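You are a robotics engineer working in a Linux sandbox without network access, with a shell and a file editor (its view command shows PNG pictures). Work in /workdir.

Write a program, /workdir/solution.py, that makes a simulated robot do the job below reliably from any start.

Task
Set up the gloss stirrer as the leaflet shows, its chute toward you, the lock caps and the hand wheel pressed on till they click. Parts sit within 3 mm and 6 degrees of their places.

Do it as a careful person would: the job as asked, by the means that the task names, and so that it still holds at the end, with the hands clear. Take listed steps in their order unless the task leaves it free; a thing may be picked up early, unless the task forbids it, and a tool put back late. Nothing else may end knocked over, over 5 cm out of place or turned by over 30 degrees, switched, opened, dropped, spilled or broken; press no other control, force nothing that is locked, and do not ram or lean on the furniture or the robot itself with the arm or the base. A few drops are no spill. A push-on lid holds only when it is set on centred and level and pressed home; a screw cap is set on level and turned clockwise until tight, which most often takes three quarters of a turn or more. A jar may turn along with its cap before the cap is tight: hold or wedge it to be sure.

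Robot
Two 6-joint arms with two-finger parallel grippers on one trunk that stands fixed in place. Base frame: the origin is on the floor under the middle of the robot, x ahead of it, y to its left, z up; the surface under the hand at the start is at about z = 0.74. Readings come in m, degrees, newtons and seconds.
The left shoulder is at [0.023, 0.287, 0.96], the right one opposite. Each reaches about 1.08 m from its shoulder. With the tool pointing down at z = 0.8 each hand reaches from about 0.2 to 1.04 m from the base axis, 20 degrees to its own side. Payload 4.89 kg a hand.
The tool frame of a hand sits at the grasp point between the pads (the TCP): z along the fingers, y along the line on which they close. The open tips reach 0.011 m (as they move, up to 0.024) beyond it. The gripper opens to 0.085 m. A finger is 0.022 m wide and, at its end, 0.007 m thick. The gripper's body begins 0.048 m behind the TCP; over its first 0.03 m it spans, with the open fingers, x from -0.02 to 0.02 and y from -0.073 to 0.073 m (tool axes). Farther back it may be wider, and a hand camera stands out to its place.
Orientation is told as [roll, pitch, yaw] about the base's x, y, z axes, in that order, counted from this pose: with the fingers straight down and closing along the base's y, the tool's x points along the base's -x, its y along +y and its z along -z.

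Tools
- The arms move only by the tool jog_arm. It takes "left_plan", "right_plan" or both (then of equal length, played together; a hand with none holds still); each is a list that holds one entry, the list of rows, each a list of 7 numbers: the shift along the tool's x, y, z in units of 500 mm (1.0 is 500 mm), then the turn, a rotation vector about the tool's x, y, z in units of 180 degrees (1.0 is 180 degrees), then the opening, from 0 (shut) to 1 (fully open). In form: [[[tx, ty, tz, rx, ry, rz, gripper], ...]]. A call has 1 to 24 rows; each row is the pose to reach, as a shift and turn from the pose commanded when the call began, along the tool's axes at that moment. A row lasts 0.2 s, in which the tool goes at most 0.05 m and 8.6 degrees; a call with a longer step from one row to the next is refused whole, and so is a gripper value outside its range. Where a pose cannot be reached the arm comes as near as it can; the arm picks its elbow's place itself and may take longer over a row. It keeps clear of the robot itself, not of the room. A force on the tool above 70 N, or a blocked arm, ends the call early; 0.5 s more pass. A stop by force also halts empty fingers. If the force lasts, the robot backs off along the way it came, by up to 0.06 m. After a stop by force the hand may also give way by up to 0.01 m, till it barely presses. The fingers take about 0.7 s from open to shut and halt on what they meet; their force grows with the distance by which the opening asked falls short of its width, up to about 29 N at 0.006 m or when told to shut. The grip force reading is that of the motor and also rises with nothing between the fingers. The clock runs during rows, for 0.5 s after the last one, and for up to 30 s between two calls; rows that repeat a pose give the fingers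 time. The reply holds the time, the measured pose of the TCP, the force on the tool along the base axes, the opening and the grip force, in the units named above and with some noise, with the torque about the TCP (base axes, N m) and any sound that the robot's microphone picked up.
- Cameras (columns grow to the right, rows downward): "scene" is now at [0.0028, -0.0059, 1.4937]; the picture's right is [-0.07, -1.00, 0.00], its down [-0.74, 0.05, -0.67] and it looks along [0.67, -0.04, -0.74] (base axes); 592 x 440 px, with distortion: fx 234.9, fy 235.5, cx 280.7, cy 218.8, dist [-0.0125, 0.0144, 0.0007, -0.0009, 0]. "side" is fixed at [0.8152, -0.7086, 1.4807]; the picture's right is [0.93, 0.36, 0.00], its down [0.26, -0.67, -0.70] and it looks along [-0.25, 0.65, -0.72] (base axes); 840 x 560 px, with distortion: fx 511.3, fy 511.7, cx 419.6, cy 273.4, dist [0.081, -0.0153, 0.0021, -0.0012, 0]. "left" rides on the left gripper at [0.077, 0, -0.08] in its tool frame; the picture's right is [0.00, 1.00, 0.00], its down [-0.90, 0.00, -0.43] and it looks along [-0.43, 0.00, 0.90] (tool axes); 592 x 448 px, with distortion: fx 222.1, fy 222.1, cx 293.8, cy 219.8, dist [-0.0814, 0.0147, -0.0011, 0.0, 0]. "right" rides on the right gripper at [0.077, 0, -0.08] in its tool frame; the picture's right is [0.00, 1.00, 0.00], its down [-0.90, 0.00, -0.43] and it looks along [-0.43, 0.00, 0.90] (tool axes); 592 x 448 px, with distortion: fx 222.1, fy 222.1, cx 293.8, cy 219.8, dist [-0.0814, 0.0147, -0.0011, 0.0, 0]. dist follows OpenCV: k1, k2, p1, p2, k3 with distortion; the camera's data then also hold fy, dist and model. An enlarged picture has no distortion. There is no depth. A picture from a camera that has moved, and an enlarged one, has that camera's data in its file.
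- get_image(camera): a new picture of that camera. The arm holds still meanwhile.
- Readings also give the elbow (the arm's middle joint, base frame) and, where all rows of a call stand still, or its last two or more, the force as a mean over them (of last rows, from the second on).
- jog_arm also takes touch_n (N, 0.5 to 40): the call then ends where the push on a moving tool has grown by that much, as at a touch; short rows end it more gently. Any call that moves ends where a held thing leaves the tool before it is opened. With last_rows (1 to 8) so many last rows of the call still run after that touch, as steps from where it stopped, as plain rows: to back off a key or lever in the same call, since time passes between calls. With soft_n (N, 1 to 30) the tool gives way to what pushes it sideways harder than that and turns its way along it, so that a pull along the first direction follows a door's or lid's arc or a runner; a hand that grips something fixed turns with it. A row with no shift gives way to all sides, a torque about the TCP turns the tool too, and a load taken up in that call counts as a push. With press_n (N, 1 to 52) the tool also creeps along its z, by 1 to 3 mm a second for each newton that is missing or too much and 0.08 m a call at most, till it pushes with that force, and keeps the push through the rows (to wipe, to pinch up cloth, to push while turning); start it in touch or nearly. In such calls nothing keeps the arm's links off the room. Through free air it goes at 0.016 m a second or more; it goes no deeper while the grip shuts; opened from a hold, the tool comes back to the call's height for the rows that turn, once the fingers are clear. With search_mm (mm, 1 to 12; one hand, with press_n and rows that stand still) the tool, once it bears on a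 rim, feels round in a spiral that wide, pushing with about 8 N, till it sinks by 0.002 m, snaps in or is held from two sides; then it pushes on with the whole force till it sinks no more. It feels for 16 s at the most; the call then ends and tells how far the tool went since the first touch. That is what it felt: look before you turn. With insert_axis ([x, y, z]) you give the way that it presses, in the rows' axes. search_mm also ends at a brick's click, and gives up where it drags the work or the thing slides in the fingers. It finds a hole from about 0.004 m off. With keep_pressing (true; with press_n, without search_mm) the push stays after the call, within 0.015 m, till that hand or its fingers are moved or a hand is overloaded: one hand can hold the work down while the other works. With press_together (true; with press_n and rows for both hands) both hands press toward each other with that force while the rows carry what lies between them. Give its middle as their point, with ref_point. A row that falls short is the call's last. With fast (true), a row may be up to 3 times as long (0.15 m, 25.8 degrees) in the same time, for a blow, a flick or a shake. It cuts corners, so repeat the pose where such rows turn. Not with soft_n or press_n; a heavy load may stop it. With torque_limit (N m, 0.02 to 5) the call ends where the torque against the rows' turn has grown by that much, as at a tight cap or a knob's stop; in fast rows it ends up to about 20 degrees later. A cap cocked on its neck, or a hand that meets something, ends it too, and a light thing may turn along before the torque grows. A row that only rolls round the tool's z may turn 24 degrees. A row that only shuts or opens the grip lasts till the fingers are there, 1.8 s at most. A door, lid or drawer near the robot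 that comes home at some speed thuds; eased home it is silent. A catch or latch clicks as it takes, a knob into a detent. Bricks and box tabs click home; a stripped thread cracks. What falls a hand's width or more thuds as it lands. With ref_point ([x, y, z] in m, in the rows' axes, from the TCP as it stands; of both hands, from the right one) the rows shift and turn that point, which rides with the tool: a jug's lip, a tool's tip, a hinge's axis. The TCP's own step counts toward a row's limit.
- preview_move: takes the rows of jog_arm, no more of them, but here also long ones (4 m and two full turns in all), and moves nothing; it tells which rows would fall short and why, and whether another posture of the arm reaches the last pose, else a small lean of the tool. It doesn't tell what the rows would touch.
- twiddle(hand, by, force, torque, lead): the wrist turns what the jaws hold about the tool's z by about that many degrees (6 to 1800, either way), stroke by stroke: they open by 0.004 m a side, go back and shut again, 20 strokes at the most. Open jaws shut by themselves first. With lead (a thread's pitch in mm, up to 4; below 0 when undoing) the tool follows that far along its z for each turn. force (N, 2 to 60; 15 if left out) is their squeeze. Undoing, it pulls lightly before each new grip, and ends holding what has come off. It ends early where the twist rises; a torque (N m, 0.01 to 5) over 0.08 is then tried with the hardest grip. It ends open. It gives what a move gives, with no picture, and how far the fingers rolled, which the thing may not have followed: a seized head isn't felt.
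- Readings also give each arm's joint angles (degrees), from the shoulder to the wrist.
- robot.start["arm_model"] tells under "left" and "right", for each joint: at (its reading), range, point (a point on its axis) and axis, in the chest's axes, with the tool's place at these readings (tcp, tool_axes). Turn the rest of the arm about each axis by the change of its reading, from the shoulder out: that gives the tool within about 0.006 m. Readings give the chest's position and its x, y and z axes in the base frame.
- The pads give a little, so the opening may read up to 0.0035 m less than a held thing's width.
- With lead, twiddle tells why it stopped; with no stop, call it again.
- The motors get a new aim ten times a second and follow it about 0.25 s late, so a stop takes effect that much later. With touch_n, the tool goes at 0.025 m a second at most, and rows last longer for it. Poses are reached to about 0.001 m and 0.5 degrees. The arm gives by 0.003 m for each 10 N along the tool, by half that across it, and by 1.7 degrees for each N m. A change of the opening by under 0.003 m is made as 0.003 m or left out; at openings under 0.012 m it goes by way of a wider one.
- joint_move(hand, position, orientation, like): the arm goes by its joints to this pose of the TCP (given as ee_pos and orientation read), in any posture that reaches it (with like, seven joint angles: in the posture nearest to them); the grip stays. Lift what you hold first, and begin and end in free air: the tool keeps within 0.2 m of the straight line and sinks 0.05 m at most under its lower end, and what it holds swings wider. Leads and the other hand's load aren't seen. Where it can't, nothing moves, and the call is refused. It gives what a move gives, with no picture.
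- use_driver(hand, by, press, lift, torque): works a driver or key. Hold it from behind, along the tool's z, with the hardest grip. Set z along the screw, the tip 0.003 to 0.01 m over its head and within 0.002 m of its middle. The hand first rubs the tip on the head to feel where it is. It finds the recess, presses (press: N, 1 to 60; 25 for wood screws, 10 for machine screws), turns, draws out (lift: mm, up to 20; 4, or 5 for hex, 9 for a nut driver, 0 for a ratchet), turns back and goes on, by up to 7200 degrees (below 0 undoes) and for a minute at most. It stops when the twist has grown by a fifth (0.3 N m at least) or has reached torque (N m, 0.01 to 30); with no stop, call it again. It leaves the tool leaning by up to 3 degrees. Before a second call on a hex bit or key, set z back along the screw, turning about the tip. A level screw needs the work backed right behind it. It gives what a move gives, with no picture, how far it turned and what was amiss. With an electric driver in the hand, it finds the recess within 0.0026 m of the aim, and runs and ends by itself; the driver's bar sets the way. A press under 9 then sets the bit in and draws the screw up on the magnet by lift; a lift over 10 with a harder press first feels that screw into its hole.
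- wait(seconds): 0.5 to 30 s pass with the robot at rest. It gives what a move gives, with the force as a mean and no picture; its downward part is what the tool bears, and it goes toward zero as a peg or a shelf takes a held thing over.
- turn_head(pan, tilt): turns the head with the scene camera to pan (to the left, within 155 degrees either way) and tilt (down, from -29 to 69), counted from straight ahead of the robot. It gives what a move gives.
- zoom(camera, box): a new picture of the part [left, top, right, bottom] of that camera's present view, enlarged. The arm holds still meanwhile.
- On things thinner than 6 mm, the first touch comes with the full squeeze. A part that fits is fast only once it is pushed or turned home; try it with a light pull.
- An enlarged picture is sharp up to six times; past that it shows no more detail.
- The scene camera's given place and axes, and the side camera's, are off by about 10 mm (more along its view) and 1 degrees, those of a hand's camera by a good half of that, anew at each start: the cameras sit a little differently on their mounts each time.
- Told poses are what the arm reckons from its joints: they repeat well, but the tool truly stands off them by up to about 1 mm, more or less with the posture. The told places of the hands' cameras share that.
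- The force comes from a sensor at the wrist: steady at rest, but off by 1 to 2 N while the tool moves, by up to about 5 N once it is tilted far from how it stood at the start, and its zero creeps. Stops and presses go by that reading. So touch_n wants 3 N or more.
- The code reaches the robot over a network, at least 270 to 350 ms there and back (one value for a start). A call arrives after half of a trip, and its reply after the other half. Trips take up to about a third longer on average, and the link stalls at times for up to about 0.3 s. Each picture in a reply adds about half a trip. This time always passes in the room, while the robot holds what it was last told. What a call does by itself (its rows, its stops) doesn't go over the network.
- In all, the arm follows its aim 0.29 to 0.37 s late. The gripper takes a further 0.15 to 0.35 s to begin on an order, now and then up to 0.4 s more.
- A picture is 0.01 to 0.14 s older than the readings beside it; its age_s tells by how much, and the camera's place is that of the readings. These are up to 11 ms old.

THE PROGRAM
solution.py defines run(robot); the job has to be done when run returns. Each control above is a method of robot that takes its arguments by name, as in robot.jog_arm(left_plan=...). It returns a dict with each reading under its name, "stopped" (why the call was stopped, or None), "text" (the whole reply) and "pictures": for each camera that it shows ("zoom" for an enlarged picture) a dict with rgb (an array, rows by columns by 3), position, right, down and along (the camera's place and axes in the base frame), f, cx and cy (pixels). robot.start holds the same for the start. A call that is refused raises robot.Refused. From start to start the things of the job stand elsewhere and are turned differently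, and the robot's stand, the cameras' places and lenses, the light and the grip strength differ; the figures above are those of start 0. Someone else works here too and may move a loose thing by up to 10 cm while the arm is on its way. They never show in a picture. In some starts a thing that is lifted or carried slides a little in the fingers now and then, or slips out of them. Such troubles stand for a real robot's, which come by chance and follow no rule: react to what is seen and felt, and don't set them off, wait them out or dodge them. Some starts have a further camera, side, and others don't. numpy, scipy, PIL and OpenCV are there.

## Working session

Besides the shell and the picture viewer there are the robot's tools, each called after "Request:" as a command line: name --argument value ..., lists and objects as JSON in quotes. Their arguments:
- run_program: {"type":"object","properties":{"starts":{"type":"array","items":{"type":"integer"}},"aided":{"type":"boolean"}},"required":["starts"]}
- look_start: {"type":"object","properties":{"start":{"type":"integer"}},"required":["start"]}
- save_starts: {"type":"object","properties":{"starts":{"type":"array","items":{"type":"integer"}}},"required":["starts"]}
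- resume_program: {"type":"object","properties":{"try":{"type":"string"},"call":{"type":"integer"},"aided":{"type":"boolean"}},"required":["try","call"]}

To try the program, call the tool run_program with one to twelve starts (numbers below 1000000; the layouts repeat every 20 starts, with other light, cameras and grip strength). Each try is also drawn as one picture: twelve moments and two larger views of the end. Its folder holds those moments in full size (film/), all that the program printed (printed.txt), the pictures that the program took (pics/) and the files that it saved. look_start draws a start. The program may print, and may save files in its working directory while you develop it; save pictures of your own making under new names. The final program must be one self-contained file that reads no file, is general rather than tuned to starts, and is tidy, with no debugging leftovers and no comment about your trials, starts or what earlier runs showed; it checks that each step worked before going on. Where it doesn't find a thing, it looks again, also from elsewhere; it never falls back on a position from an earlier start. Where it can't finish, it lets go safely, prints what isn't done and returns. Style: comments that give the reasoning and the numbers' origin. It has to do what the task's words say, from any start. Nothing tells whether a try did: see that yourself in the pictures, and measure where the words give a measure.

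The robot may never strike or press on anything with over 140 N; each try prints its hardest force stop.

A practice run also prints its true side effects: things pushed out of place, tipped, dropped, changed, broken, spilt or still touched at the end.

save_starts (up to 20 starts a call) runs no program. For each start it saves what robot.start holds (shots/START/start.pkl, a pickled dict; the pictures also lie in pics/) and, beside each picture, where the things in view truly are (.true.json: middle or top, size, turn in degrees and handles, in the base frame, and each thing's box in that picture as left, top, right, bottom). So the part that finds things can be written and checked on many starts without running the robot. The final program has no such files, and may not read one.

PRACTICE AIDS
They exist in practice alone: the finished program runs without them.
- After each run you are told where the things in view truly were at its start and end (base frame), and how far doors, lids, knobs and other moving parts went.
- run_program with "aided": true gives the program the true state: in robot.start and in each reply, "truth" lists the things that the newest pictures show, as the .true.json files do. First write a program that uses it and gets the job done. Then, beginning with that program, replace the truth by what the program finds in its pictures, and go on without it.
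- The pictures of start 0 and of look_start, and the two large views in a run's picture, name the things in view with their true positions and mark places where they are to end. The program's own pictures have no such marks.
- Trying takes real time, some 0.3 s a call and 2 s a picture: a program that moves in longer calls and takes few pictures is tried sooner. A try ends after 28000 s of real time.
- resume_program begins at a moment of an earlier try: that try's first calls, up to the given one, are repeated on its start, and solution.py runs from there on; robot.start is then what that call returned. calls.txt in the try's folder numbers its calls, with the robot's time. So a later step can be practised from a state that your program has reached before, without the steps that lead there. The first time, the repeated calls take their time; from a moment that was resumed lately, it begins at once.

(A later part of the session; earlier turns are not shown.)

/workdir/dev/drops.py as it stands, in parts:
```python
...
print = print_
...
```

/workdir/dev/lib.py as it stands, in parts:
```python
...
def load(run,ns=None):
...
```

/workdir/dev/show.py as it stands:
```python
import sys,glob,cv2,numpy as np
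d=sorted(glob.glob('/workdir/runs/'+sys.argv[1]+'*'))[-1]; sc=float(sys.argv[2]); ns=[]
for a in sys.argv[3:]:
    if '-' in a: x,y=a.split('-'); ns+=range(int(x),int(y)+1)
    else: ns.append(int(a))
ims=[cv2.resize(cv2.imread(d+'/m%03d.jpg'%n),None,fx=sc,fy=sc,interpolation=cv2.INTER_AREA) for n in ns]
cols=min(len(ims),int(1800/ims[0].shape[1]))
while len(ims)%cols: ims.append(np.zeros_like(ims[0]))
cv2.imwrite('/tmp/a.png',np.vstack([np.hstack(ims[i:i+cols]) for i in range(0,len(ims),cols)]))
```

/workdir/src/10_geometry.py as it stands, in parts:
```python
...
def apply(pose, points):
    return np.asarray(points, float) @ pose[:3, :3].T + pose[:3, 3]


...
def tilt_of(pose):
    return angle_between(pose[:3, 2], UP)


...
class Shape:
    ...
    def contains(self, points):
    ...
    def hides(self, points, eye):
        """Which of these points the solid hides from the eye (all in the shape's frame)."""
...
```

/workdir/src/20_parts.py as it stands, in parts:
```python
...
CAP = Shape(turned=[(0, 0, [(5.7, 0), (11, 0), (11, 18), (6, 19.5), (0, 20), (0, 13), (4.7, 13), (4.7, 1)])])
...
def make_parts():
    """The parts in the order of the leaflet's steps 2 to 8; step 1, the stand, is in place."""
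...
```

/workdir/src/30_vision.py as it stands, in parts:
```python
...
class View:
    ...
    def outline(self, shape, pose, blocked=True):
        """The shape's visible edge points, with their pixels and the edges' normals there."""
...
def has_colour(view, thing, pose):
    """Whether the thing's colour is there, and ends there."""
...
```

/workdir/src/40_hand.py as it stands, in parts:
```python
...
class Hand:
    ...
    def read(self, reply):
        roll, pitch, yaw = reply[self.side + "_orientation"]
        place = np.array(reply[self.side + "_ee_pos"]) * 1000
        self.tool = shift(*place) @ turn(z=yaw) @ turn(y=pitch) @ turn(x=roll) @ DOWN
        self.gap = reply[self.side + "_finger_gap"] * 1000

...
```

```bash
cd /workdir && sed -n 1,300p src/50_job.py
```

```text
# ---------------------------------------------------------------- the job

LEANS = (-25, 65)       # the tool's leans, camera up, at which the hand stays off the table


def lean_to_right(grip):
    """By how much the tool has to lean, camera up, to stand a part in this grip upright."""
    return np.degrees(np.arctan2(grip[0, 2], -grip[2, 2]))


def askew(grip):
    return angle_between(grip[:3, 2], -UP) > 20


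class Job:
    def __init__(self, robot):
        self.hands = {1: Hand(robot, "left"), -1: Hand(robot, "right")}
        self.hand = self.hands[-1]      # the one at work; the other is parked
        self.stand = Thing("stand", STAND, "purple", (58, 26), period=180)
        self.parts = make_parts()
        self.trays = {1: Thing("bowl tray", BOWL_TRAY), -1: Thing("lid tray", LID_TRAY)}
        self.table = 740.0

    # ------------------------------------------------------------ what is where

    def known(self, but=None):
        if self.hand.held:
            self.hand.held.pose = self.hand.tool @ self.hand.grip
        return [t for t in (self.stand, *self.trays.values(), *self.parts) if t.pose is not None and t is not but]

    def stack_top(self):
        """The radius and the height of what a part that falls onto the stirrer's middle lands on."""
        bowl, _, lid = self.parts[:3]
        return (68.0, LID_TOP) if lid.fitted else (50.0, 17.3) if bowl.fitted else (0.0, 12.0)

    def floor_at(self, points):
        """The height of the table, the tray, the stand's plate or the stirrer under these points."""
        rise = np.zeros(np.shape(points)[:-1])
        for base, half, height in (*((tray, (133, 123), TRAY_FLOOR) for tray in self.trays.values()),
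                                   (self.stand, (69, 99), 12.0)):
            if base.pose is not None:
                rise = np.where((abs(apply(inv(base.pose), points)[..., :2]) < half).all(axis=-1), height, rise)
        if self.stand.pose is not None:
            radius, height = self.stack_top()
            rise = np.where(norm((points - self.stand.centre)[..., :2], axis=-1) < radius, height, rise)
        return self.table + rise

    def clearance(self, tool, shape, part):
        """How near a hand of this shape comes to the table, the leaflet, the other things and the part's rim."""
        def distance(points):
            near = points[norm(points - tool[:3, 3], axis=1) < 200]
            return shape.box_distance(apply(inv(tool), near)).min(initial=99)

        # The part's own place is the best known of all, so less room will do there.
        own = apply(part.pose, part.shape.skin[norm(part.shape.skin[:, :2], axis=1) > part.width / 2 + 1])
        others = np.vstack([apply(t.pose, t.shape.skin) for t in self.known(part)])
        corners = apply(tool, shape.points)
        to_leaflet = -apply(inv(shift(*self.stand.pose[:3, 3]) @ LEAFLET), corners)[:, 0]
        return min(distance(own) + 2, distance(others), *to_leaflet, *(corners[:, 2] - self.floor_at(corners)))

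    # ------------------------------------------------------------ getting about

    def safe_height(self):
        """Above the highest thing, or an upright paddle on its tray, with room for a load that slides down."""
        return max([self.table + 106, *(t.points[:, 2].max() for t in self.known(self.hand.held))]) + 20

    def travel(self, goal):
        """Up, across and down, with the fingers and their load clear of all that stands on the table."""
        hand = self.hand
        if norm((goal - hand.aim)[:2, 3]) < 10 and norm(rotation_of(inv(goal) @ hand.aim)) < 10:
            return hand.move(goal)
        body, path = hand_shape(min(hand.gap, hand.opening), whole=True).points, hand.path(hand.aim, goal, 20)
        if hand.held:
            # A load is carried no higher than need be: over the small parts, and over what is within 110 mm.
            body = np.vstack([body, apply(hand.grip, hand.held.shape.points[::4])])
            others = np.vstack([t.points[::3] for t in self.known(hand.held)])
            height = -np.inf
            for pose in path:
                corners = apply(pose, body)
                near = norm(corners[:, None, :2] - others[:, :2], axis=2) < 110
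                under = np.where(near, others[:, 2], 0).max(axis=1).clip(self.table + 40)
                height = max(height, pose[2, 3] + (under + 20 - corners[:, 2]).max())
        else:
            height = max(self.safe_height() - (body @ pose[2, :3]).min() for pose in path)
        ends = [placed_at(pose, [*pose[:2, 3], max(pose[2, 3], height)]) for pose in (hand.aim, goal)]
        hand.move(*map(hand.drawn_in, ends), goal)

    def park(self):
        self.travel(shift(450, 450 * self.hand.sign, self.table + 320) @ DOWN)

    def use(self, side):
        if self.hand is not self.hands[side]:
            self.park()
            self.hand = self.hands[side]

    def face(self, point, distance, yaw=0, pitch=0):
        """The tool pose from which the camera sees the point at this distance, well above the fingers."""
        tool = turn(z=yaw) @ turn(y=pitch) @ DOWN
        sight = tool[:3, :3] @ unit(np.array([-0.17, 0, 1]))
        return self.hand.drawn_in(placed_at(tool, point - distance * sight - self.hand.camera_at(tool)[:3, 3]))

    def look(self, point, radius, but=None):
        return self.hand.look(point, radius, [(t.shape, t.pose) for t in self.known(but)])

    def measure(self, thing, guesses, radius, slack=STEADY):
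        """A close look at a thing that should be within radius mm of a guess: its pose, or None.

        The first guess is the expected pose. Knowing where to look, we ask less proof than in a search.
        """
        view = self.look(apply(guesses[0], thing.shape.centre), thing.shape.size + radius, thing)
        share, pose = match(view, thing.shape, guesses, radius, slack)
        return pinned(view, thing.shape, pose, guesses[0]) if share > max(thing.proof - 0.1, 0.45) else None

    # ------------------------------------------------------------ finding things

    def collides(self, thing, pose):
        """Whether the thing would take up the room of another: then it is that other one that was seen."""
        inner = apply(pose, thing.shape.centre + 0.8 * (thing.shape.points - thing.shape.centre))
        return any(other.shape.contains(apply(inv(other.pose), inner)).mean() > 0.25 for other in self.known(thing))

    def spot(self, view, thing, area, level, fallen=False):
        """Search an area of this level for the thing, and make sure of it in an enlarged picture."""
        slack = ROUGH if thing is self.stand else LYING if len(thing.rests) > 1 else STEADY

        def recognise(picture, centre, radius, *guesses):
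            floor = level if level > self.table + 50 else min(self.floor_at(centre), self.table + 18)
            fits = [match(picture, thing.shape, [*guesses, *resting_poses(thing, centre, floor)], radius, slack, 6)]
            if fallen and fits[0][0] < 0.8:
                fits.append(match_fallen(picture, thing, centre, floor, radius))
            # It may lie on top of another part, but neither hover nor sink into its floor.
            fits = [(share, pose) for share, pose in fits
                    if -slack[5] - 5 < apply(pose, thing.shape.points)[:, 2].min() - floor < 40
                    and has_colour(picture, thing, pose) and not self.collides(thing, pose)]
            return max(fits, key=lambda fit: fit[0], default=(0, None))

        for place in likely_places(view, thing, level, area):
            share, pose = recognise(view, np.array([*place, level]), 25 if fallen else 15)
            if share > thing.proof - 0.15:
                centre = apply(pose, thing.shape.centre)
                share, pose = recognise(self.look(centre, thing.shape.size + 15, thing), centre, 8, pose)
                if share > thing.proof:
                    thing.pose = pose
                    return True
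        return False

    def find_stand(self):
        self.stand.pose = None
        for x, y in (650, 0), (550, 100), (550, -100), (750, 0):
            middle = np.array([x, y, self.table])
            self.travel(self.face(middle, 380))
            if self.spot(self.look(middle, 260), self.stand, (x - 220, y - 260, x + 220, y + 260), self.table):
                # Of its two like ends, +x is the one away from the robot.
                self.stand.pose = shift(*self.stand.pose[:3, 3]) @ turn(z=wrap(yaw_of(self.stand.pose), 180))
                return
        raise DeadEnd("the stand is not to be found")

    def calibrate(self):
        """Find how the camera sits on its mount: the stand must show at one place from all sides."""
        hand = self.hand
        for attempt in range(3):
            if attempt or self.stand.pose is None:
                self.find_stand()
            sightings = []
            for distance, yaw, pitch in (340, 0, 0), (300, 70, -15), (260, 0, -30), (300, -70, -15), (260, 0, 0):
                self.travel(self.face(self.stand.centre, distance, yaw, pitch))
                view = hand.look(self.stand.centre, 100)
                share, pose = match(view, STAND, [self.stand.pose], 35, ROUGH)
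                if share > self.stand.proof:
                    sightings.append((view.told, inv(view.pose) @ pose))
            if len(sightings) > 2:
                error, pose, agreeing = solve_mount(sightings, self.stand.pose)
                log("calibrated", error[:3, 3], rotation_of(error), pose[:3, 3], yaw_of(pose), agreeing, len(sightings))
                if agreeing >= 4 - attempt // 2:
                    hand.mount_error, self.stand.pose, self.table = error, pose, pose[2, 3]
                    return
        raise Trouble(f"the {hand.side} camera does not show the stand clearly")

    def check_stand(self):
        """Measure the stand again, and follow it with all that is fitted if it has been moved."""
        was = self.stand.pose
        pose = self.measure(self.stand, [was], 15)
        for yaw in 0, 40, -40:
            if pose is None:
                self.travel(self.face(self.stand.centre, 380, yaw))
                pose = self.measure(self.stand, [was @ turn(z=wrap(k, 180)) for k in range(0, 180, 2)], 120)
        if pose is None:
            raise Trouble("the stand is not where it was")
        self.stand.pose = shift(*pose[:2, 3], self.table) @ turn(z=yaw_of(pose))
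        for part in self.parts:
            if part.fitted:
                part.pose = self.stand.pose @ inv(was) @ part.pose
        return norm((self.stand.pose - was)[:2, 3]) < 5 and abs(yaw_of(inv(was) @ self.stand.pose)) < 3

    def overlook(self, x, y, yaw=0):
        """A wide picture of the table at this place, counted from the stand, and the area to search in it."""
        middle = self.stand.pose[:3, 3] + [x, y, 0]
        self.travel(self.face(middle, 400, yaw))
        far = min(middle[0] + 230, self.stand.pose[0, 3] + LEAFLET[0, 3])       # its pictures would mislead
        return self.look(middle, 230), (middle[0] - 200, middle[1] - 240, far, middle[1] + 240)

    def survey(self):
        """Find the tray and the parts on this hand's side, to know what the fingers must keep off."""
        side = self.hand.sign
        tray, parts = self.trays[side], [p for p in self.parts if p.side == side and not p.fitted]
        for part in parts:
            part.lose()
        view, area = self.overlook(-50, 290 * side)
        view.blockers = [blocker for blocker in view.blockers if blocker[0] is not tray.shape]
        guesses = [self.stand.pose @ shift(10, 280 * side) @ turn(z=yaw) for yaw in range(-30, 31, 2)]
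        share, pose = match(view, tray.shape, guesses, 110, (0.1, 0.1, 5, 10, 10, 0.5))
        if share > 0.5:
            tray.pose = pose
        for part in parts:
            self.spot(view, part, area, self.table + 2)

    def search(self, part):
        """Look for a part on its side, then where it went missing, then all over the table, and that twice.

        Yields after each look whether it was spotted, so that the search can go on after a false alarm.
        """
        places = [(x, y * side) for side in (part.side, -part.side)
                  for x, y in ((-120, 0), (-200, 200), (-120, 460), (60, 180), (60, 420), (-300, 50))]
        if part.missed_at is not None:
            places.insert(0, (part.missed_at - self.stand.centre)[:2])
        for yaw in 0, 40:
            self.use(part.side)
            self.survey()
            yield part.pose is not None
            for x, y in places:
                if abs(y) > 120:
                    self.use(1 if y > 0 else -1)
                view, area = self.overlook(x, y, yaw)
                middle = self.stand.centre[:2]
                on_top = np.hypot(x, y) < 200 and self.parts[0].fitted
                yield (self.spot(view, part, area, self.table + 2, fallen=True) or
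                       on_top and self.spot(view, part, (*middle - 100, *middle + 100), self.table + LID_TOP, True))

    # ------------------------------------------------------------ taking a part

    @staticmethod
    def grasps(part):
        """Tool orientations that close across the part's axis, each with its drawback."""
        axis, tilt = part.pose[:3, 2], tilt_of(part.pose)
        if tilt < 45:
            # A leaning tool reaches under an overhang, but then the part has to be set down and gripped anew.
            for hold, (lean, bother) in product(part.holds, ((0, 0), (25, 10), (-25, 10), (40, 11), (-40, 11))):
                yaw = wrap(hold + (yaw_of(part.pose) if part.period else 0))
                # On the stand the tool has the yaw that it has against the part, if that is not round.
                later = wrap(hold, part.period) if part.period else 0
                tool = swing(UP, axis) @ turn(z=yaw) @ DOWN @ turn(y=lean)
                yield tool, (yaw / 90) ** 2 + (later / 90) ** 2 + bother
        if tilt < 25:
            return
        for lean, bearing in [(0, 0), *product((12, 25), range(0, 360, 30))]:
            along = (turn(z=bearing) @ turn(y=lean) @ DOWN)[:3, 2]
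            across = np.cross(axis, along)
            if norm(across) < 0.15:
                continue
            for sign in 1, -1:
                tool = np.eye(4)
                y = sign * unit(across)
                tool[:3, :3] = np.c_[np.cross(y, along), y, along]
                lean_needed = lean_to_right(inv(tool) @ part.pose)
                left_over = abs(lean_needed - np.clip(lean_needed, *LEANS))
                yield tool, abs(y[2]) * 3 + abs(lean_needed) / 60 + min(left_over, 30) / 15 + left_over / 60

    def plan_grasp(self, part, hand):
        """The grasp that leaves most room, of which 4 mm is all that counts: (merit, tool pose, opening)."""
        best = -np.inf, None, None
        waist = apply(part.pose, [0, 0, part.waist])
        shut = hand_shape(part.width, whole=True)
        opened = {spare: hand_shape(part.width + spare, whole=True) for spare in (14, 7)}
        for tool, drawback in sorted(self.grasps(part), key=lambda grasp: grasp[1]):
            # What stopped the fingers once may be a thing that is not known, so they had better come another way.
            drawback += sum(5 for bad in part.bad_grasps if abs(np.diag(inv(bad) @ tool)[1:3]).min() > 0.95)
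            # A part that is gripped askew is not fitted from this grip, so the fingers may reach well round it.
            deepest, offsets = (10, [0, -5, 5]) if askew(inv(tool) @ part.pose) else (part.depth, [0])
            least = 2 if tilt_of(part.pose) < 155 else 0
            for depth, aside, spare in product(np.arange(deepest, least - 0.1, -2), offsets, opened):
                cost = drawback + 0.4 * (deepest - depth) + 0.1 * abs(aside) + 0.1 * (14 - spare)
                pose = placed_at(tool, waist) @ shift(aside, 0, depth - finger_reach(part.width))
                before = pose @ shift(z=-part.standoff)
                if 8 - cost > best[0] and hand.reaches(pose) and hand.reaches(before):
                    room = min(self.clearance(pose, shape, part) for shape in (shut, opened[spare]))
                    merit = 2 * min(room, 4) - cost - 10 * (room < 0.5)
                    if merit > best[0] and room > -8 and self.clearance(before, opened[spare], part) > 5:
                        best = merit, pose, part.width + spare
        log("grasp merit", hand.side, best[0], "opening", best[2], *(() if best[1] is None else (best[1][:3, 3].round(1), rotation_of(best[1] @ DOWN).round())))
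        return best

    def aim_at(self, part):
        """Choose the hand and its grasp. Near the middle either hand may do, but a change has to pay."""
        offset = part.centre[1] - self.stand.centre[1]
        plans = {side: self.plan_grasp(part, hand) for side, hand in self.hands.items() if side * offset > -120}
        side = max(plans, key=lambda side: plans[side][0] + 3 * (side == self.hand.sign))
        if plans[side][1] is None:
            part.lose()
            raise Trouble(f"the fingers cannot get at the {part.name}")
```

```bash
cd /workdir && sed -n 301,600p src/50_job.py; cat build.sh; cat dev/hook.py dev/drops.py dev/lib.py dev/ed.py
```

```text
        self.use(side)
        _, tool, self.hand.opening = plans[side]
        return tool

    def hover(self, part):
        """Bring the open fingers over the part and measure it from there. Returns the grasp."""
        search = self.search(part)
        for _ in range(15):
            if part.pose is None and not any(search):
                raise DeadEnd(f"the {part.name} is not to be found")
            planned = self.aim_at(part)
            hand = self.hand
            self.travel(planned @ shift(z=-part.standoff))
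            floor = self.floor_at(part.centre)
            level = shift(*part.pose[:2, 3], floor) @ turn(z=yaw_of(part.pose))
            guesses = [level, part.pose] if norm(level - part.pose) < 3 else [part.pose]
            pose = self.measure(part, guesses + resting_poses(part, part.centre, floor), 15, LYING)
            if pose is None:
                part.lose()
                continue
            part.pose = pose
            tool = self.aim_at(part)
            if hand is self.hand and norm((planned - tool)[:3, 3]) < 9 and norm(rotation_of(inv(planned) @ tool)) < 35:
                hand.move(tool @ shift(z=15 - part.standoff))
                return tool
        raise Trouble(f"the {part.name} is not seen clearly enough to grip it")

    def pick(self, part):
        tool = self.hover(part)
        hand, opening = self.hand, self.hand.opening
        waist = apply(inv(tool) @ part.pose, [0, 0, part.waist])
        part.bad_grasps.append(tool)
        if hand.feel(tool):
            # That will do if the tips are nearly there, or have at least passed the part's waist.
            if norm((hand.tool - tool)[:3, 3]) > max(2.5, finger_reach(part.width) - waist[2] - 1):
                hand.move(hand.aim @ shift(z=-25), step=12)
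                raise Trouble(f"the fingers met something on the way down to the {part.name}")
            hand.move(shift(z=1) @ hand.tool)
        hand.set_opening(0)
        if not part.width - 5 < hand.gap < part.width + 3:
            hand.set_opening(max(opening, hand.gap + 8))
            raise Trouble(f"the fingers missed the {part.name}")
        part.bad_grasps.clear()
        grip = inv(hand.tool) @ part.pose
        hand.slipped = False
        hand.held, hand.grip = part, shift(y=-apply(grip, [0, 0, part.waist])[1]) @ grip    # the jaws centre it
        hand.move(hand.aim @ shift(z=20 - part.standoff), step=12)

    def check_grip(self):
        """Measure how the part sits in the fingers now: it may slide, pivot between the pads or spin."""
        hand, part = self.hand, self.hand.held
        waist = shift(*apply(hand.grip, [0, 0, part.waist]))
        grips = [waist @ turn(y=pivot) @ inv(waist) @ hand.grip for pivot in (0, -6, 6, -13, 13, -22, 22)]
        if part.period:
            grips += [hand.grip @ turn(z=spin) for spin in range(-18, 19, 3)]
        pose = self.measure(part, [hand.tool @ grip for grip in grips], 16, HELD)
        if pose is not None:
            hand.grip = inv(hand.tool) @ pose
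        return pose is not None

    def release(self):
        hand = self.hand
        hand.held.pose = hand.tool @ hand.grip
        width, hand.held = hand.held.width, None
        hand.set_opening(width + 10)
        hand.move(hand.aim @ shift(z=-12), shift(z=55) @ hand.aim @ shift(z=-12), step=15)

    def put_down(self):
        """Set the held part on a free spot, as upright as the wrist allows; a tray keeps it from rolling away."""
        hand, part = self.hand, self.hand.held
        self.check_grip()
        lean = np.clip(lean_to_right(hand.grip), *LEANS)
        shape = hand_shape(FULL_OPENING, whole=True)
        others = np.vstack([t.points for t in self.known(part)])
        places = [apply(self.stand.pose, [-200, y * hand.sign, 0]) for y in (0, 80, 160, 240)]
        if self.trays[hand.sign].pose is not None:
            places += [apply(self.trays[hand.sign].pose, [x, y, 0]) for x in (10, 45, -30) for y in (0, -35, 35)]
        options = []
        for place in places:
            place[2] = self.floor_at(place)
            # Leaning sideways, fingers inward, keeps the wrist's links high above the table.
            yaw = hand.heading(place) + 90 * hand.sign if abs(lean) > 20 else 0
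            tool = turn(z=yaw) @ DOWN @ turn(y=lean)
            points = apply(tool @ hand.grip, part.shape.points)
            tool = placed_at(tool, place - [*points[:, :2].mean(axis=0), points[:, 2].min()])
            room = min(norm(others[:, :2] - place[:2], axis=1).min() - part.shape.size, 60)
            if hand.reaches(tool):
                merit = room + 3 * min(self.clearance(shift(z=10) @ tool, shape, part), 10)
                options.append((merit + 40 * (place[2] > self.table), tool))
        if not options:
            raise Trouble(f"there is no place within reach to put the {part.name} down")
        tool = max(options, key=lambda option: option[0])[1]
        self.travel(shift(z=25) @ tool)
        hand.feel(shift(z=-5) @ tool, step=2)
        self.release()

    # ------------------------------------------------------------ fitting a part

    def seat_of(self, part):
        """Where the held part belongs, at the turn that asks least of the wrist."""
        goal = self.stand.pose @ part.seat
        yaw = yaw_of(goal @ inv(self.hand.grip) @ DOWN)
        return goal @ turn(z=(wrap(yaw, part.period) if part.period else 0) - yaw)

    def sight_seat(self, part):
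        """Measure the seat from straight above, where neither the part hides it nor its height matters."""
        hand = self.hand
        for _ in range(3):
            goal = self.seat_of(part)
            tool = shift(z=self.safe_height() - goal[2, 3]) @ goal @ inv(hand.grip)
            self.travel(hand.drawn_in(shift(*(goal - hand.camera_at(tool))[:2, 3]) @ tool))
            if part.port:
                view = hand.look(apply(goal, part.port.centre), 20)
                share, pose = match(view, part.port, [goal], 5, (0.02, 0.02, 0.02, 3, 3, 0.02))
                if share > 0.7:
                    return pose
            if self.check_stand():
                break
        return self.seat_of(part)

    def insert(self, part):
        """Lower the held part onto its seat, press it on if it is to click, and let go."""
        hand = self.hand
        goal = part.goal = self.sight_seat(part)

        def tool_for(height):
            return shift(z=height) @ goal @ inv(hand.grip)

        def height():
            return (hand.tool @ hand.grip)[2, 3] - goal[2, 3]

        seen = self.check_grip()        # if it is not, the part may hang lower than we think: go down by feel
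        high = max(height(), self.safe_height() - goal[2, 3])
        hand.move(tool_for(high), tool_for(part.entry + 25 if seen else high), step=25)
        touched = hand.feel(tool_for(part.entry + 6))
        if not self.check_grip() and touched:
            raise Trouble(f"the {part.name} does not sit in the fingers as it should")
        hand.move(tool_for(part.entry + 4), step=5)
        hand.feel(tool_for(-3), step=2)
        log("touch at", height())
        if height() > 2:        # it rubs on a chamfer, bears on a rim, or has slid down in the fingers
            self.check_grip()
        if height() > 2:
            hand.feel(tool_for(-3), force=10, step=1.5)
            log("firm push", height())
        if height() > 2:
            hand.press(10, search_mm=3)
            log("after search", height())
        if height() > 4:
            hand.move(tool_for(part.entry + 8), step=8)
            raise Trouble(f"the {part.name} did not go on")
        if part.press:
            for force in 8, 12, 16, 20, 25:
                if not hand.heard_click and height() > -3:
                    hand.press(force)
                    log("after press", force, height())
        self.release()

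    def press_home(self, part):
        """Press on the part's top with shut fingers, for a grip that slid before the part clicked."""
        hand = self.hand
        tool = shift(*(apply(part.pose, part.press) + finger_reach(0) * UP)) @ DOWN
        hand.set_opening(0)
        hand.move(placed_at(tool, [*tool[:2, 3], hand.aim[2, 3]]), shift(z=10) @ tool, step=15)
        hand.feel(shift(z=-4) @ tool, step=2)
        for force in 25, 35, 45:
            if not hand.heard_click:
                hand.press(force)
        hand.move(shift(z=45) @ tool, step=15)

    def sits_right(self, part):
        """Look whether the part is on its seat, from another side if it does not show from here."""
        goal = part.goal
        pose = self.measure(part, [goal], 10)
        for yaw in 50, -50:
            if pose is None:
                self.travel(self.face(apply(goal, part.shape.centre), 200, yaw, -15))
                pose = self.measure(part, [goal], 10, LYING)
        if pose is None:
            part.lose()
            return False
        part.pose = pose
        if norm((pose - goal)[:2, 3]) > 2:      # the stand may have given way
            self.check_stand()
            goal = placed_at(goal, (self.stand.pose @ part.seat)[:3, 3])
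        off = inv(goal) @ pose
        log("seated", off[:3, 3], tilt_of(pose), yaw_of(pose))
        return norm(off[:3, 3]) < 2.5 and tilt_of(off) < 4 and (not part.period or abs(yaw_of(off)) < 5)

    def confirm(self, part):
        """Make sure that the part is on. One that has clicked is locked, and is never pulled off again."""
        seated = self.sits_right(part)
        if seated and part.press and not self.hand.heard_click:
            self.press_home(part)
            seated = self.sits_right(part)
            if not self.hand.heard_click:
                print(f"The {part.name} was pressed on with 45 N, but no click was heard.")
        if not seated:
            if not self.hand.heard_click:
                raise Trouble(f"the {part.name} does not sit right")
            print(f"The {part.name} has clicked on, but does not show where it belongs.")
            part.pose = part.goal
        part.fitted = True

    def back_off(self):
        """After a mishap: make sure of what is in the fingers, and go up into free air."""
        hand = self.hand
        hand.set_opening(hand.opening)      # gives fingers that have lost their load the time to shut
        if hand.held and hand.heard_click:
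            self.release()
        if hand.held and (hand.slipped or hand.gap < hand.held.width - 5):
            part, hand.held = hand.held, None
            part.pose = hand.tool @ hand.grip
            off = part.pose[:3, 3] - (self.stand.pose @ part.seat)[:3, 3]
            if norm(off[:2]) < 4 and off[2] < part.entry + 15:      # it has most likely dropped onto its seat
                part.pose = shift(z=-off[2]) @ part.pose
            else:
                part.lose()
            if hand.gap > 2:        # they have caught it again somewhere: let it bear on something first
                hand.feel(placed_at(hand.aim, [*hand.aim[:2, 3], self.table + 30]))
                hand.set_opening(part.width + 10)
        hand.move(hand.drawn_in(shift(z=max(self.table + 200 - hand.tool[2, 3], 0)) @ hand.tool), step=20)

    def fit(self, part):
        """Take the part and put it on, going on from wherever a mishap leaves it."""
        for hand in self.hands.values():
            hand.heard_click = False
        failures = 0        # in a row with the same grip
        for _ in range(12):
            try:
                if failures:
                    self.back_off()
                if not (self.hand.heard_click and part.goal is not None):
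                    if not self.hand.held:
                        failures = 0
                        self.pick(part)
                    if failures > 1 or askew(self.hand.grip):
                        self.put_down()
                        continue
                    self.insert(part)
                return self.confirm(part)
            except DeadEnd:
                raise
            except Trouble as trouble:
                print(f"Trying again, as {trouble}.")
                failures += 1
        raise DeadEnd(f"the {part.name} could not be fitted")

    def work(self):
        for side in 1, -1:
            self.use(side)
            self.calibrate()
            self.survey()
        for part in self.parts:
            self.fit(part)

    def leave(self):
        """Put down whatever is still held, and take the hand away."""
        for _ in range(2):
            try:
                if self.hand.held:
                    self.back_off()
                if self.hand.held:
                    self.put_down()
                return self.park()
            except Trouble as trouble:
                print(f"While clearing up, {trouble}.")


def log(*a):
    pass


def run(robot):
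    job = Job(robot)
    try:
        job.work()
    except Trouble as trouble:
        print(f"Giving up, as {trouble}.")
    job.leave()
    undone = [part.name for part in job.parts if not part.fitted]
    print("Not fitted: " + ", ".join(undone) + "." if undone else "The stirrer is set up.")
#!/bin/bash
cd /workdir && cat src/*.py $@ > solution.py && python3 -m py_compile solution.py && python3 -c "import solution" && python3 -m pyflakes solution.py 2>/dev/null; wc -l solution.py


# ======== development hook
import pickle as _pk, time as _tm, os as _os
np.set_printoptions(suppress=True, precision=2, linewidth=220, legacy='1.25')
_LOG = open('log.txt', 'w'); _N = [0]; _VIEWS = []; _CALL = [0]
_NAMES = {id(v): k for k, v in list(globals().items()) if isinstance(v, Shape)}
_NAMES.update({id(v.core): v_ + '_core' for v_, v in (('LID', LID), ('PADDLE', PADDLE), ('WHEEL', WHEEL))})
def log(*a):
    _LOG.write(' '.join(str(round(float(x), 2) if isinstance(x, (float, np.floating)) else x) for x in a) + '\n'); _LOG.flush()
def print_(*a):
    log('PRINT', *a)
_match = match
def match(view, shape, guesses, radius, slack, finalists=3):
    t = _tm.time(); q, P = _match(view, shape, guesses, radius, slack, finalists); _N[0] += 1
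    im = np.ascontiguousarray(view.rgb[..., ::-1]).astype(np.uint8)
    pts, px, n, found = view.trace(shape, P, 2)
    for a, e, f in zip(view.project(apply(P, pts)), px, found):
        cv2.circle(im, tuple(np.round(a * 16).astype(int).tolist()), 16, (0, 255, 0) if f and norm(a - e) < 1.3 else (0, 0, 255), -1, cv2.LINE_AA, 4)
    cv2.putText(im, '%d %s %.2f' % (_N[0], _NAMES.get(id(shape)), q), (2, 22), 0, 0.8, (0, 255, 255), 2, cv2.LINE_AA)
    cv2.imwrite('m%03d.jpg' % _N[0], im)
    _VIEWS.append(dict(n=_N[0], name=_NAMES.get(id(shape)), png=view.__dict__.setdefault('_png', cv2.imencode('.png', view.rgb.astype(np.uint8))[1]), f=view.f, middle=view.middle, told=view.told, pose=view.pose,
                       blockers=[(_NAMES.get(id(s)) or s.boxes, p) for s, p in view.blockers], guess=guesses[0], fit=P, q=q, radius=radius, slack=slack))
    d = apply(P, shape.centre) - apply(guesses[0], shape.centre)
    log(' m%d' % _N[0], _NAMES.get(id(shape)), q, P[:3, 3].round(1), 'tilt %.1f yaw %.1f' % (tilt_of(P), yaw_of(P)), 'd', d.round(2), '%.1fs' % (_tm.time() - t))
    return q, P
class _R:
    def __init__(s, r): s.r = r; s.start = r.start; s.Refused = r.Refused
    def __getattr__(s, k):
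        f = getattr(s.r, k)
        def g(**kw):
            o = f(**kw); _CALL[0] += 1
            opts = {a: b for a, b in kw.items() if not a.endswith('plan') and a not in ('box', 'camera')}
            extra = [l for l in o['text'].split('\n') if l and not l.startswith(('time_s', 'left_', 'right_', 'chest', 'head pan', 'left joints', 'right joints'))]
            if k == 'jog_arm':
                sd = 'left' if 'left_plan' in kw else 'right'
                if opts or o['stopped'] or 'heard' in o['text'] or len(kw[sd + '_plan'][0]) == 3:
                    log('  c%d' % _CALL[0], 't%.0f' % o['time_s'], opts, np.array(o[sd + '_ee_pos']) * 1000, 'F', o[sd + '_force'], 'gap %.1f' % (o[sd + '_finger_gap'] * 1000), ' | '.join(extra)[:260])
            if k == 'zoom' and 'truth' in o:
                for t in o['truth']:
                    key = t['name'], tuple(np.round(np.array(t.get('centre', [0, 0, 0])) * 250))
                    if key not in _SEEN and _STATE.get('lost') and _STATE['lost'].split()[-1] in t['name'] and 'tray' not in t['name']:
                        _SEEN.add(key); log('TRUTH', t['name'], np.array(t['centre']) * 1000, 'tilt', t.get('tilt'))
            return o
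        return g
_SEEN = set(); _STATE = {}
def _wrap(name):
    f = getattr(Job, name)
    def g(self, *a, **k):
        if name != 'search': log(name, *[getattr(x, 'name', x) for x in a], 'c%d' % _CALL[0])
        if name == 'search': _STATE['part'] = a[0].name
        if name == 'survey': _STATE['lost'] = _STATE.get('part')
        if name == 'insert': _STATE['lost'] = None
        try: return f(self, *a, **k)
        except Trouble as t: log('TROUBLE in', name, t); raise
    setattr(Job, name, g)
for _n in ('pick', 'insert', 'put_down', 'search', 'overlook', 'survey', 'back_off', 'press_home'): _wrap(_n)
_pinned = pinned
def pinned(view, shape, pose, expected):
    P = _pinned(view, shape, pose, expected)
    if P is pose: log('    NOT PINNED')
    else: log('    pinned by', (P - pose)[:3, 3].round(2), 'to', P[:3, 3].round(2))
    return P
_run = run
def run(robot):
    _STATE['rng'] = np.random.default_rng(int(robot.start['pictures']['left']['rgb'].sum()))
    try: _run(_R(robot))
    except Exception as e:
        import traceback, builtins; log(traceback.format_exc()); builtins.print('CRASH', repr(e)[:200])
    finally: _pk.dump(_VIEWS, open('views.pkl', 'wb'))


# ======== development only: emulate a slip of each part, once, somewhere on its way
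_DROP = {}
_play = Hand.play
def _dplay(self, poses, **options):
    part = self.held
    if _CALL[0] - _STATE.get('c0', 0) > 260 and not _STATE.get('over'):
        _STATE['over'] = True; raise DeadEnd('call budget')
    if part is not None and not options and (DROP_ONLY is None or part.name.split()[-1] in DROP_ONLY):
        left = _DROP.setdefault(part.name, _STATE['rng'].uniform(*DROP_RANGE))
        prev = self.aim
        for i, p in enumerate(poses):
            left -= norm((p - prev)[:3, 3]); prev = p
            if left < 0 and _DROP[part.name] < 1e6:
                _DROP[part.name] = 1e9
                if i: _play(self, poses[:i])
                self.opening = self.gap + 7
                _play(self, poses[i:i + 2] + poses[i:i + 2][-1:] * 2)
                self.opening = 0
                log('DROP', part.name, (self.tool @ self.grip)[:3, 3].round())
                self.slipped = True
                return 'emulated: the held thing left the tool'
        _DROP[part.name] = left
    return _play(self, poses, **options)
Hand.play = _dplay
_fit = Job.fit
_ov = Job.overlook
def _dov(self, *a):
    _STATE['looks'] = _STATE.get('looks', 0) + (len(a) > 2)
    if _STATE['looks'] > 8 and not _STATE.get('over'): raise DeadEnd('look budget')
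    return _ov(self, *a)
Job.overlook = _dov
def _dfit(self, part):
    _STATE['c0'] = _CALL[0]; _STATE['looks'] = 0
    try: _fit(self, part); log('FITTED', part.name, 'c%d' % (_CALL[0] - _STATE['c0']))
    except Trouble as t:
        _STATE['over'] = True
        log('FAILED', part.name, t); raise
Job.fit = _dfit
print = print_
DROP_ONLY, DROP_RANGE = None, (10, 560)
import glob,pickle,time,os
exec(''.join(open(f).read() for f in sorted(glob.glob('/workdir/src/*.py'))))
np.set_printoptions(suppress=True,precision=2,linewidth=200,legacy='1.25')
def draw(v,shape,pose,txt='',sc=1):
    im=cv2.resize(np.ascontiguousarray(v.rgb[...,::-1]).astype(np.uint8),None,fx=sc,fy=sc,interpolation=cv2.INTER_CUBIC)
    if pose is not None:
        pts,px,n,found=v.trace(shape,pose,2); uv=v.project(apply(pose,pts))
        for q,e,f in zip(uv,px,found):
            cv2.circle(im,tuple(np.round(((q+.5)*sc-.5)*16).astype(int).tolist()),14,(0,255,0) if f and norm(q-e)<1.2 else (0,0,255),-1,cv2.LINE_AA,4)
    cv2.putText(im,txt,(2,16),0,0.6,(0,255,255),1,cv2.LINE_AA)
    return im
def tiles(ims,cols,fn,sc=1):
    ims=[cv2.resize(i,None,fx=sc,fy=sc,interpolation=cv2.INTER_AREA) for i in ims]
    while len(ims)%cols: ims.append(np.zeros_like(ims[0]))
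    cv2.imwrite(fn,np.vstack([np.hstack(ims[i:i+cols]) for i in range(0,len(ims),cols)]))

LID_core,PADDLE_core,WHEEL_core=LID.core,PADDLE.core,WHEEL.core
def load(run,ns=None):
    d=sorted(glob.glob('/workdir/runs/'+run+'*'))[-1]; out={}
    for r in pickle.load(open(d+'/views.pkl','rb')):
        if ns is not None and r["n"] not in ns: continue
        T=r["told"]
        v=View(dict(rgb=cv2.imdecode(r['png'],1),f=r['f'],cx=r['middle'][0],cy=r['middle'][1],position=T[:3,3]/1000,right=T[:3,0],down=T[:3,1],along=T[:3,2]),inv(T)@r['pose'],
               [(globals()[s] if isinstance(s,str) else Shape(boxes=s),p) for s,p in r['blockers']])
        r['v']=v; r['shape']=globals().get(r['name']); out[r['n']]=r
    return out
def sub(fn, a, b):
    fn={'G':'10_geometry','P':'20_parts','V':'30_vision','H':'40_hand','J':'50_job'}[fn]; fn='/workdir/src/%s.py'%fn
    s=open(fn).read(); assert s.count(a)==1, (fn,s.count(a),a); open(fn,'w').write(s.replace(a,b))
```

```bash
cd /workdir && grep -n -E "m1(4[0-9]|[5-9][0-9])|DROP|TRUTH|overlook|survey|FAILED" runs/020_start67/log.txt | tail -90 | cut -c1-150
```

```text
162:TRUTH stirring paddle [869.  19. 800.] tilt 90
169:TRUTH stirring paddle [723. 173. 753.] tilt 90
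171:survey c131
172:overlook -50 290 c131
179:overlook -10.22 250.62 0 c135
191:TRUTH stirring paddle [724. 174. 808.] tilt 90
198:TRUTH stirring paddle [729. 237. 753.] tilt 90
209:TRUTH stirring paddle [730. 248. 804.] tilt 90
216:TRUTH stirring paddle [730. 225. 795.] tilt 0
247:DROP lid [ 810. -323.  777.]
253:survey c199
254:overlook -50 -290 c199
255:TRUTH stirrer lid [ 811. -323.  757.] tilt 0
304:DROP left lock cap [797.   0. 879.]
310:survey c238
311:overlook -50 -290 c238
312:TRUTH lock cap [ 659. -405.  754.] tilt 0
313:TRUTH lock cap [792. -32. 835.] tilt 0
335: m140 POST_TIP 1.0 [737.4  42.4 824.5] tilt 0.0 yaw -0.2 d [0.21 0.34 0.  ] 0.1s
336: m141 CAP 0.85 [807.7  41.4 879.4] tilt 0.3 yaw -0.5 d [ 0.4  -0.5   0.39] 0.2s
339: m142 CAP 0.88 [737.4  42.4 843.3] tilt 0.2 yaw -0.4 d [-0.19 -0.34  0.32] 0.3s
348: m143 CAP 0.89 [737.5  42.6 824.5] tilt 0.1 yaw -0.2 d [0.19 0.14 0.08] 0.2s
353:survey c268
354:overlook -50 -290 c268
355:TRUTH lock cap [738.  43. 835.] tilt 0
356: m144 LID_TRAY 0.94 [ 757.4 -322.2  739.4] tilt 0.0 yaw -0.8 d [ 9.89 -1.26 -0.04] 0.7s
357: m145 CAP 0.49 [ 682.2 -340.8  768.7] tilt 177.3 yaw 66.0 d [ 2.56 -0.17  5.71] 0.3s
358: m146 CAP 0.15 [ 901.6 -196.   751.2] tilt 99.4 yaw -8.2 d [-5.12  2.79  0.42] 0.2s
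359: m147 CAP 0.91 [ 852.  -263.4  755.2] tilt 78.6 yaw 95.4 d [3.76 0.07 3.93] 0.2s
360: m148 CAP 0.51 [ 537.6 -127.7  744.5] tilt 86.2 yaw 33.8 d [-9.54  9.69 -4.02] 0.3s
361: m149 CAP 0.41 [ 551.3 -126.5  743.7] tilt 5.5 yaw -0.0 d [ 5.12 -5.04  8.2 ] 0.4s
362: m150 CAP 0.54 [ 554.1 -119.1  752. ] tilt 95.3 yaw -152.8 d [ 8.19 15.49  1.88] 0.3s
363: m151 CAP 0.41 [ 554.7 -118.6  749.6] tilt 96.5 yaw -150.6 d [ 0.77  0.14 -2.55] 0.3s
364: m152 CAP 0.5 [ 526.6 -119.3  750.1] tilt 81.3 yaw -61.1 d [ -0.88 -11.78   2.33] 0.3s
365: m153 BUSHING 0.82 [ 684.3 -341.1  747.8] tilt 7.5 yaw 0.0 d [-0.19 -0.09  4.31] 0.4s
366: m154 BUSHING 0.92 [ 683.  -340.7  746. ] tilt 0.3 yaw -0.0 d [-0.1   0.36 -1.76] 0.5s
367: m155 WHEEL 0.84 [ 535.7 -140.5  738.2] tilt 0.6 yaw 119.3 d [-0.72  1.38 -1.25] 0.9s
368: m156 WHEEL 0.86 [ 536.1 -140.5  738.9] tilt 0.4 yaw 119.3 d [ 0.46 -0.    0.69] 0.9s
369:overlook -78.12 -364.41 0 c274
370: m157 CAP 0.56 [ 682.2 -341.9  767.6] tilt 170.8 yaw -11.2 d [3.64 1.24 4.79] 0.4s
371: m158 CAP 1.0 [ 672.7 -347.   798.5] tilt 16.0 yaw -85.0 d [-9.07 -5.8  54.64] 1.0s
372: m159 CAP 0.52 [ 855.8 -519.4  737.4] tilt 8.2 yaw -0.7 d [-31.84  28.24  -2.12] 0.3s
373: m160 CAP 0.88 [ 861.2 -521.6  732.4] tilt 31.1 yaw -1.9 d [-31.66  26.39  -8.43] 0.7s
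374: m161 CAP 0.52 [ 860.4 -526.4  748.4] tilt 75.2 yaw 137.7 d [-2.89 -1.95  3.8 ] 0.4s
375: m162 CAP 0.6 [ 854.6 -511.8  744.7] tilt 34.9 yaw 177.5 d [-6.94  4.33  3.46] 0.7s
376: m163 CAP 0.91 [ 832.9 -493.2  738.8] tilt 11.8 yaw 0.0 d [10.95 -3.07 -0.91] 0.3s
377: m164 CAP 0.62 [ 607.5 -224.6  755.3] tilt 88.1 yaw -1.2 d [-14.89 -22.47   2.44] 0.4s
378: m165 CAP 0.51 [ 627.5 -227.6  762.4] tilt 105.8 yaw 174.6 d [-13.95 -24.37   6.55] 1.0s
379: m166 CAP 0.9 [ 853.6 -303.9  744.8] tilt 32.4 yaw 1.3 d [-0.71 -6.44 -0.13] 0.3s
380: m167 CAP 0.42 [ 854.2 -301.   744.9] tilt 34.1 yaw 1.6 d [ 0.74  1.69 -0.13] 1.0s
381: m168 CAP 0.85 [ 850.3 -302.4  751.1] tilt 34.8 yaw -157.9 d [-3.19  0.14  5.87] 2.2s
383: m169 CAP 0.16 [ 852.3 -286.4  744.1] tilt 10.5 yaw -0.2 d [ 8.86 18.07 -5.35] 0.8s
384:overlook -120 0 0 c282
385: m170 CAP 0.0 [723.2 -39.9 757.5] tilt 0.0 yaw 0.0 d [0. 0. 0.] 1.0s
386: m171 CAP 0.0 [725.9 -40.6 760.6] tilt 16.4 yaw 166.0 d [0.  0.  2.7] 2.0s
387: m172 CAP 0.29 [857.  -29.1 765.7] tilt 172.9 yaw 61.9 d [9.7  0.22 6.87] 0.9s
388: m173 CAP 0.62 [852.1 -30.  751.2] tilt 6.4 yaw 0.0 d [ 5.71  1.   11.68] 2.2s
389: m174 CAP 0.51 [868.8 -26.  755.2] tilt 93.9 yaw -162.4 d [ 7.52  0.11 -6.37] 0.9s
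390: m175 CAP 0.57 [863.8 -26.4 761. ] tilt 93.8 yaw -163.1 d [ 2.51 -0.2  11.1 ] 3.0s
391: m176 CAP -0.0 [775.2  62.1 739.5] tilt 0.0 yaw -0.0 d [0. 0. 0.] 0.8s
392: m177 CAP 0.58 [766.4  73.7 747.3] tilt 58.5 yaw -1.1 d [-1.09  8.78  3.2 ] 1.5s
393: m178 CAP 0.58 [765.7  72.5 750. ] tilt 63.5 yaw 5.3 d [0.15 0.34 1.9 ] 0.8s
394: m179 CAP 0.4 [783.6  78.1 738.1] tilt 129.4 yaw 62.6 d [ 12.91  13.92 -17.28] 1.9s
395: m180 CAP 0.28 [775.5 -48.2 764.3] tilt 70.3 yaw 53.1 d [-4.95 -1.17  0.41] 0.5s
396: m181 CAP 0.19 [786.9 -40.1 758.6] tilt 1.2 yaw -0.0 d [ 0.82 -0.11  1.15] 1.3s
397: m182 CAP 0.51 [602.6  74.4 747.2] tilt 16.0 yaw 0.7 d [ 0.43 -4.24  3.38] 0.8s
398: m183 CAP 0.53 [604.1  73.2 767.1] tilt 129.2 yaw -98.0 d [ -0.84 -15.22   7.7 ] 1.5s
399: m184 CAP 0.39 [606.8  85.3 750.2] tilt 3.3 yaw 0.0 d [3.45 8.   3.39] 0.8s
400: m185 CAP 0.34 [607.7  74.2 749.6] tilt 72.0 yaw 78.3 d [5.99 6.43 3.39] 2.2s
401: m186 CAP 0.84 [804.1 -31.8 826.4] tilt 85.4 yaw -175.4 d [ 4.18  0.44 -7.05] 1.0s
402: m187 CAP 0.94 [794.4 -32.  821.1] tilt 0.8 yaw 0.0 d [-0.13  0.5   3.73] 0.9s
403: m188 CAP 0.87 [803.6 -31.9 826.9] tilt 84.9 yaw -176.2 d [13.67  0.39 -6.48] 0.7s
404: m189 CAP 0.94 [794.6 -32.  821.1] tilt 0.8 yaw -0.0 d [0.58 0.5  3.07] 1.3s
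405: m190 CAP 0.66 [736.9 -40.6 843.1] tilt 173.9 yaw -78.7 d [ 2.48 -0.29 -0.77] 1.1s
406: m191 CAP 0.71 [729.5 -29.5 853.2] tilt 42.2 yaw -126.6 d [-8.85  5.65 26.19] 3.0s
407: m192 CAP 0.77 [ 767.1 -129.6  834.5] tilt 85.6 yaw -155.8 d [1.99 7.29 1.09] 0.9s
408: m193 CAP 0.9 [ 757.6 -134.9  835.9] tilt 46.6 yaw 145.2 d [-4.57  9.91  8.38] 2.8s
409: m194 CAP 0.52 [ 767.5 -129.8  834.9] tilt 89.8 yaw -157.9 d [ 6.77 -2.5  -7.68] 1.1s
410: m195 CAP 0.49 [ 767.2 -129.8  835.4] tilt 90.3 yaw -157.7 d [ 6.5  -2.39  1.12] 2.4s
411: m196 CAP 0.91 [804.6 -31.9 825.8] tilt 85.0 yaw -177.2 d [-5.35 -0.45 -7.59] 0.9s
412: m197 CAP 0.94 [794.3 -31.9 821.3] tilt 0.7 yaw 0.0 d [-0.72  0.4   4.42] 1.1s
413:overlook -200 -200 0 c292
414: m198 CAP 0.66 [ 680.8 -341.3  765.8] tilt 156.2 yaw -65.3 d [-3.12  2.47  3.71] 0.4s
415: m199 CAP 0.73 [ 678.  -339.3  771. ] tilt 147.2 yaw -34.7 d [-5.14  3.38  9.63] 0.9s
427:overlook -120 -460 0 c295
443:overlook 60 -180 0 c303
470:overlook 60 -420 0 c308
489:overlook -300 -50 0 c313
501:overlook -120 0 0 c320
512:FAILED right lock cap look budget
```

```bash
cd /workdir && cat > /tmp/t1.py <<'E'
exec(open('/workdir/dev/lib.py').read())
R=load('020_start67',{147,160,163,166,168,187,189,197})
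cap=make_parts()[3]
for n,r in R.items():
    v=r['v']; P=r['fit']
    inner=apply(P, CAP.centre+0.8*(CAP.points-CAP.centre))
    col=[(round(s.contains(apply(inv(p),inner)).mean(),2)) for s,p in v.blockers]
    a=len(v.outline(CAP,P)[0]); b=len(v.outline(CAP,P,False)[0])
    hs,hp=v.blockers[-1]
    c=apply(P,CAP.centre)[None]
    print(n,r['name'],round(r['q'],2),P[:3,3].round(),round(tilt_of(P)),'colour',has_colour(v,cap,P),'coll',max(col),'vis',a,b,'hand hides',hs.hides(apply(inv(hp),c),apply(inv(hp),v.eye)), 'low',apply(P,CAP.points)[:,2].min().round())
E
python3 /tmp/t1.py; python3 dev/show.py 020_start67 0.6 147 160 163 166 187 189
```

```text
147 CAP 0.91 [ 852. -263.  755.] 79 colour False coll 0.0 vis 24 76 hand hides [ True] low 744.0
160 CAP 0.88 [ 861. -522.  732.] 31 colour True coll 0.0 vis 40 90 hand hides [ True] low 727.0
163 CAP 0.91 [ 833. -493.  739.] 12 colour False coll 0.0 vis 34 92 hand hides [ True] low 737.0
166 CAP 0.9 [ 854. -304.  745.] 32 colour True coll 0.0 vis 31 90 hand hides [ True] low 739.0
168 CAP 0.85 [ 850. -302.  751.] 35 colour True coll 0.0 vis 46 78 hand hides [ True] low 745.0
187 CAP 0.94 [794. -32. 821.] 1 colour True coll 0.45 vis 66 92 hand hides [False] low 821.0
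189 CAP 0.94 [795. -32. 821.] 1 colour True coll 0.5 vis 66 92 hand hides [False] low 821.0
197 CAP 0.94 [794. -32. 821.] 1 colour True coll 0.36 vis 66 92 hand hides [False] low 821.0
```

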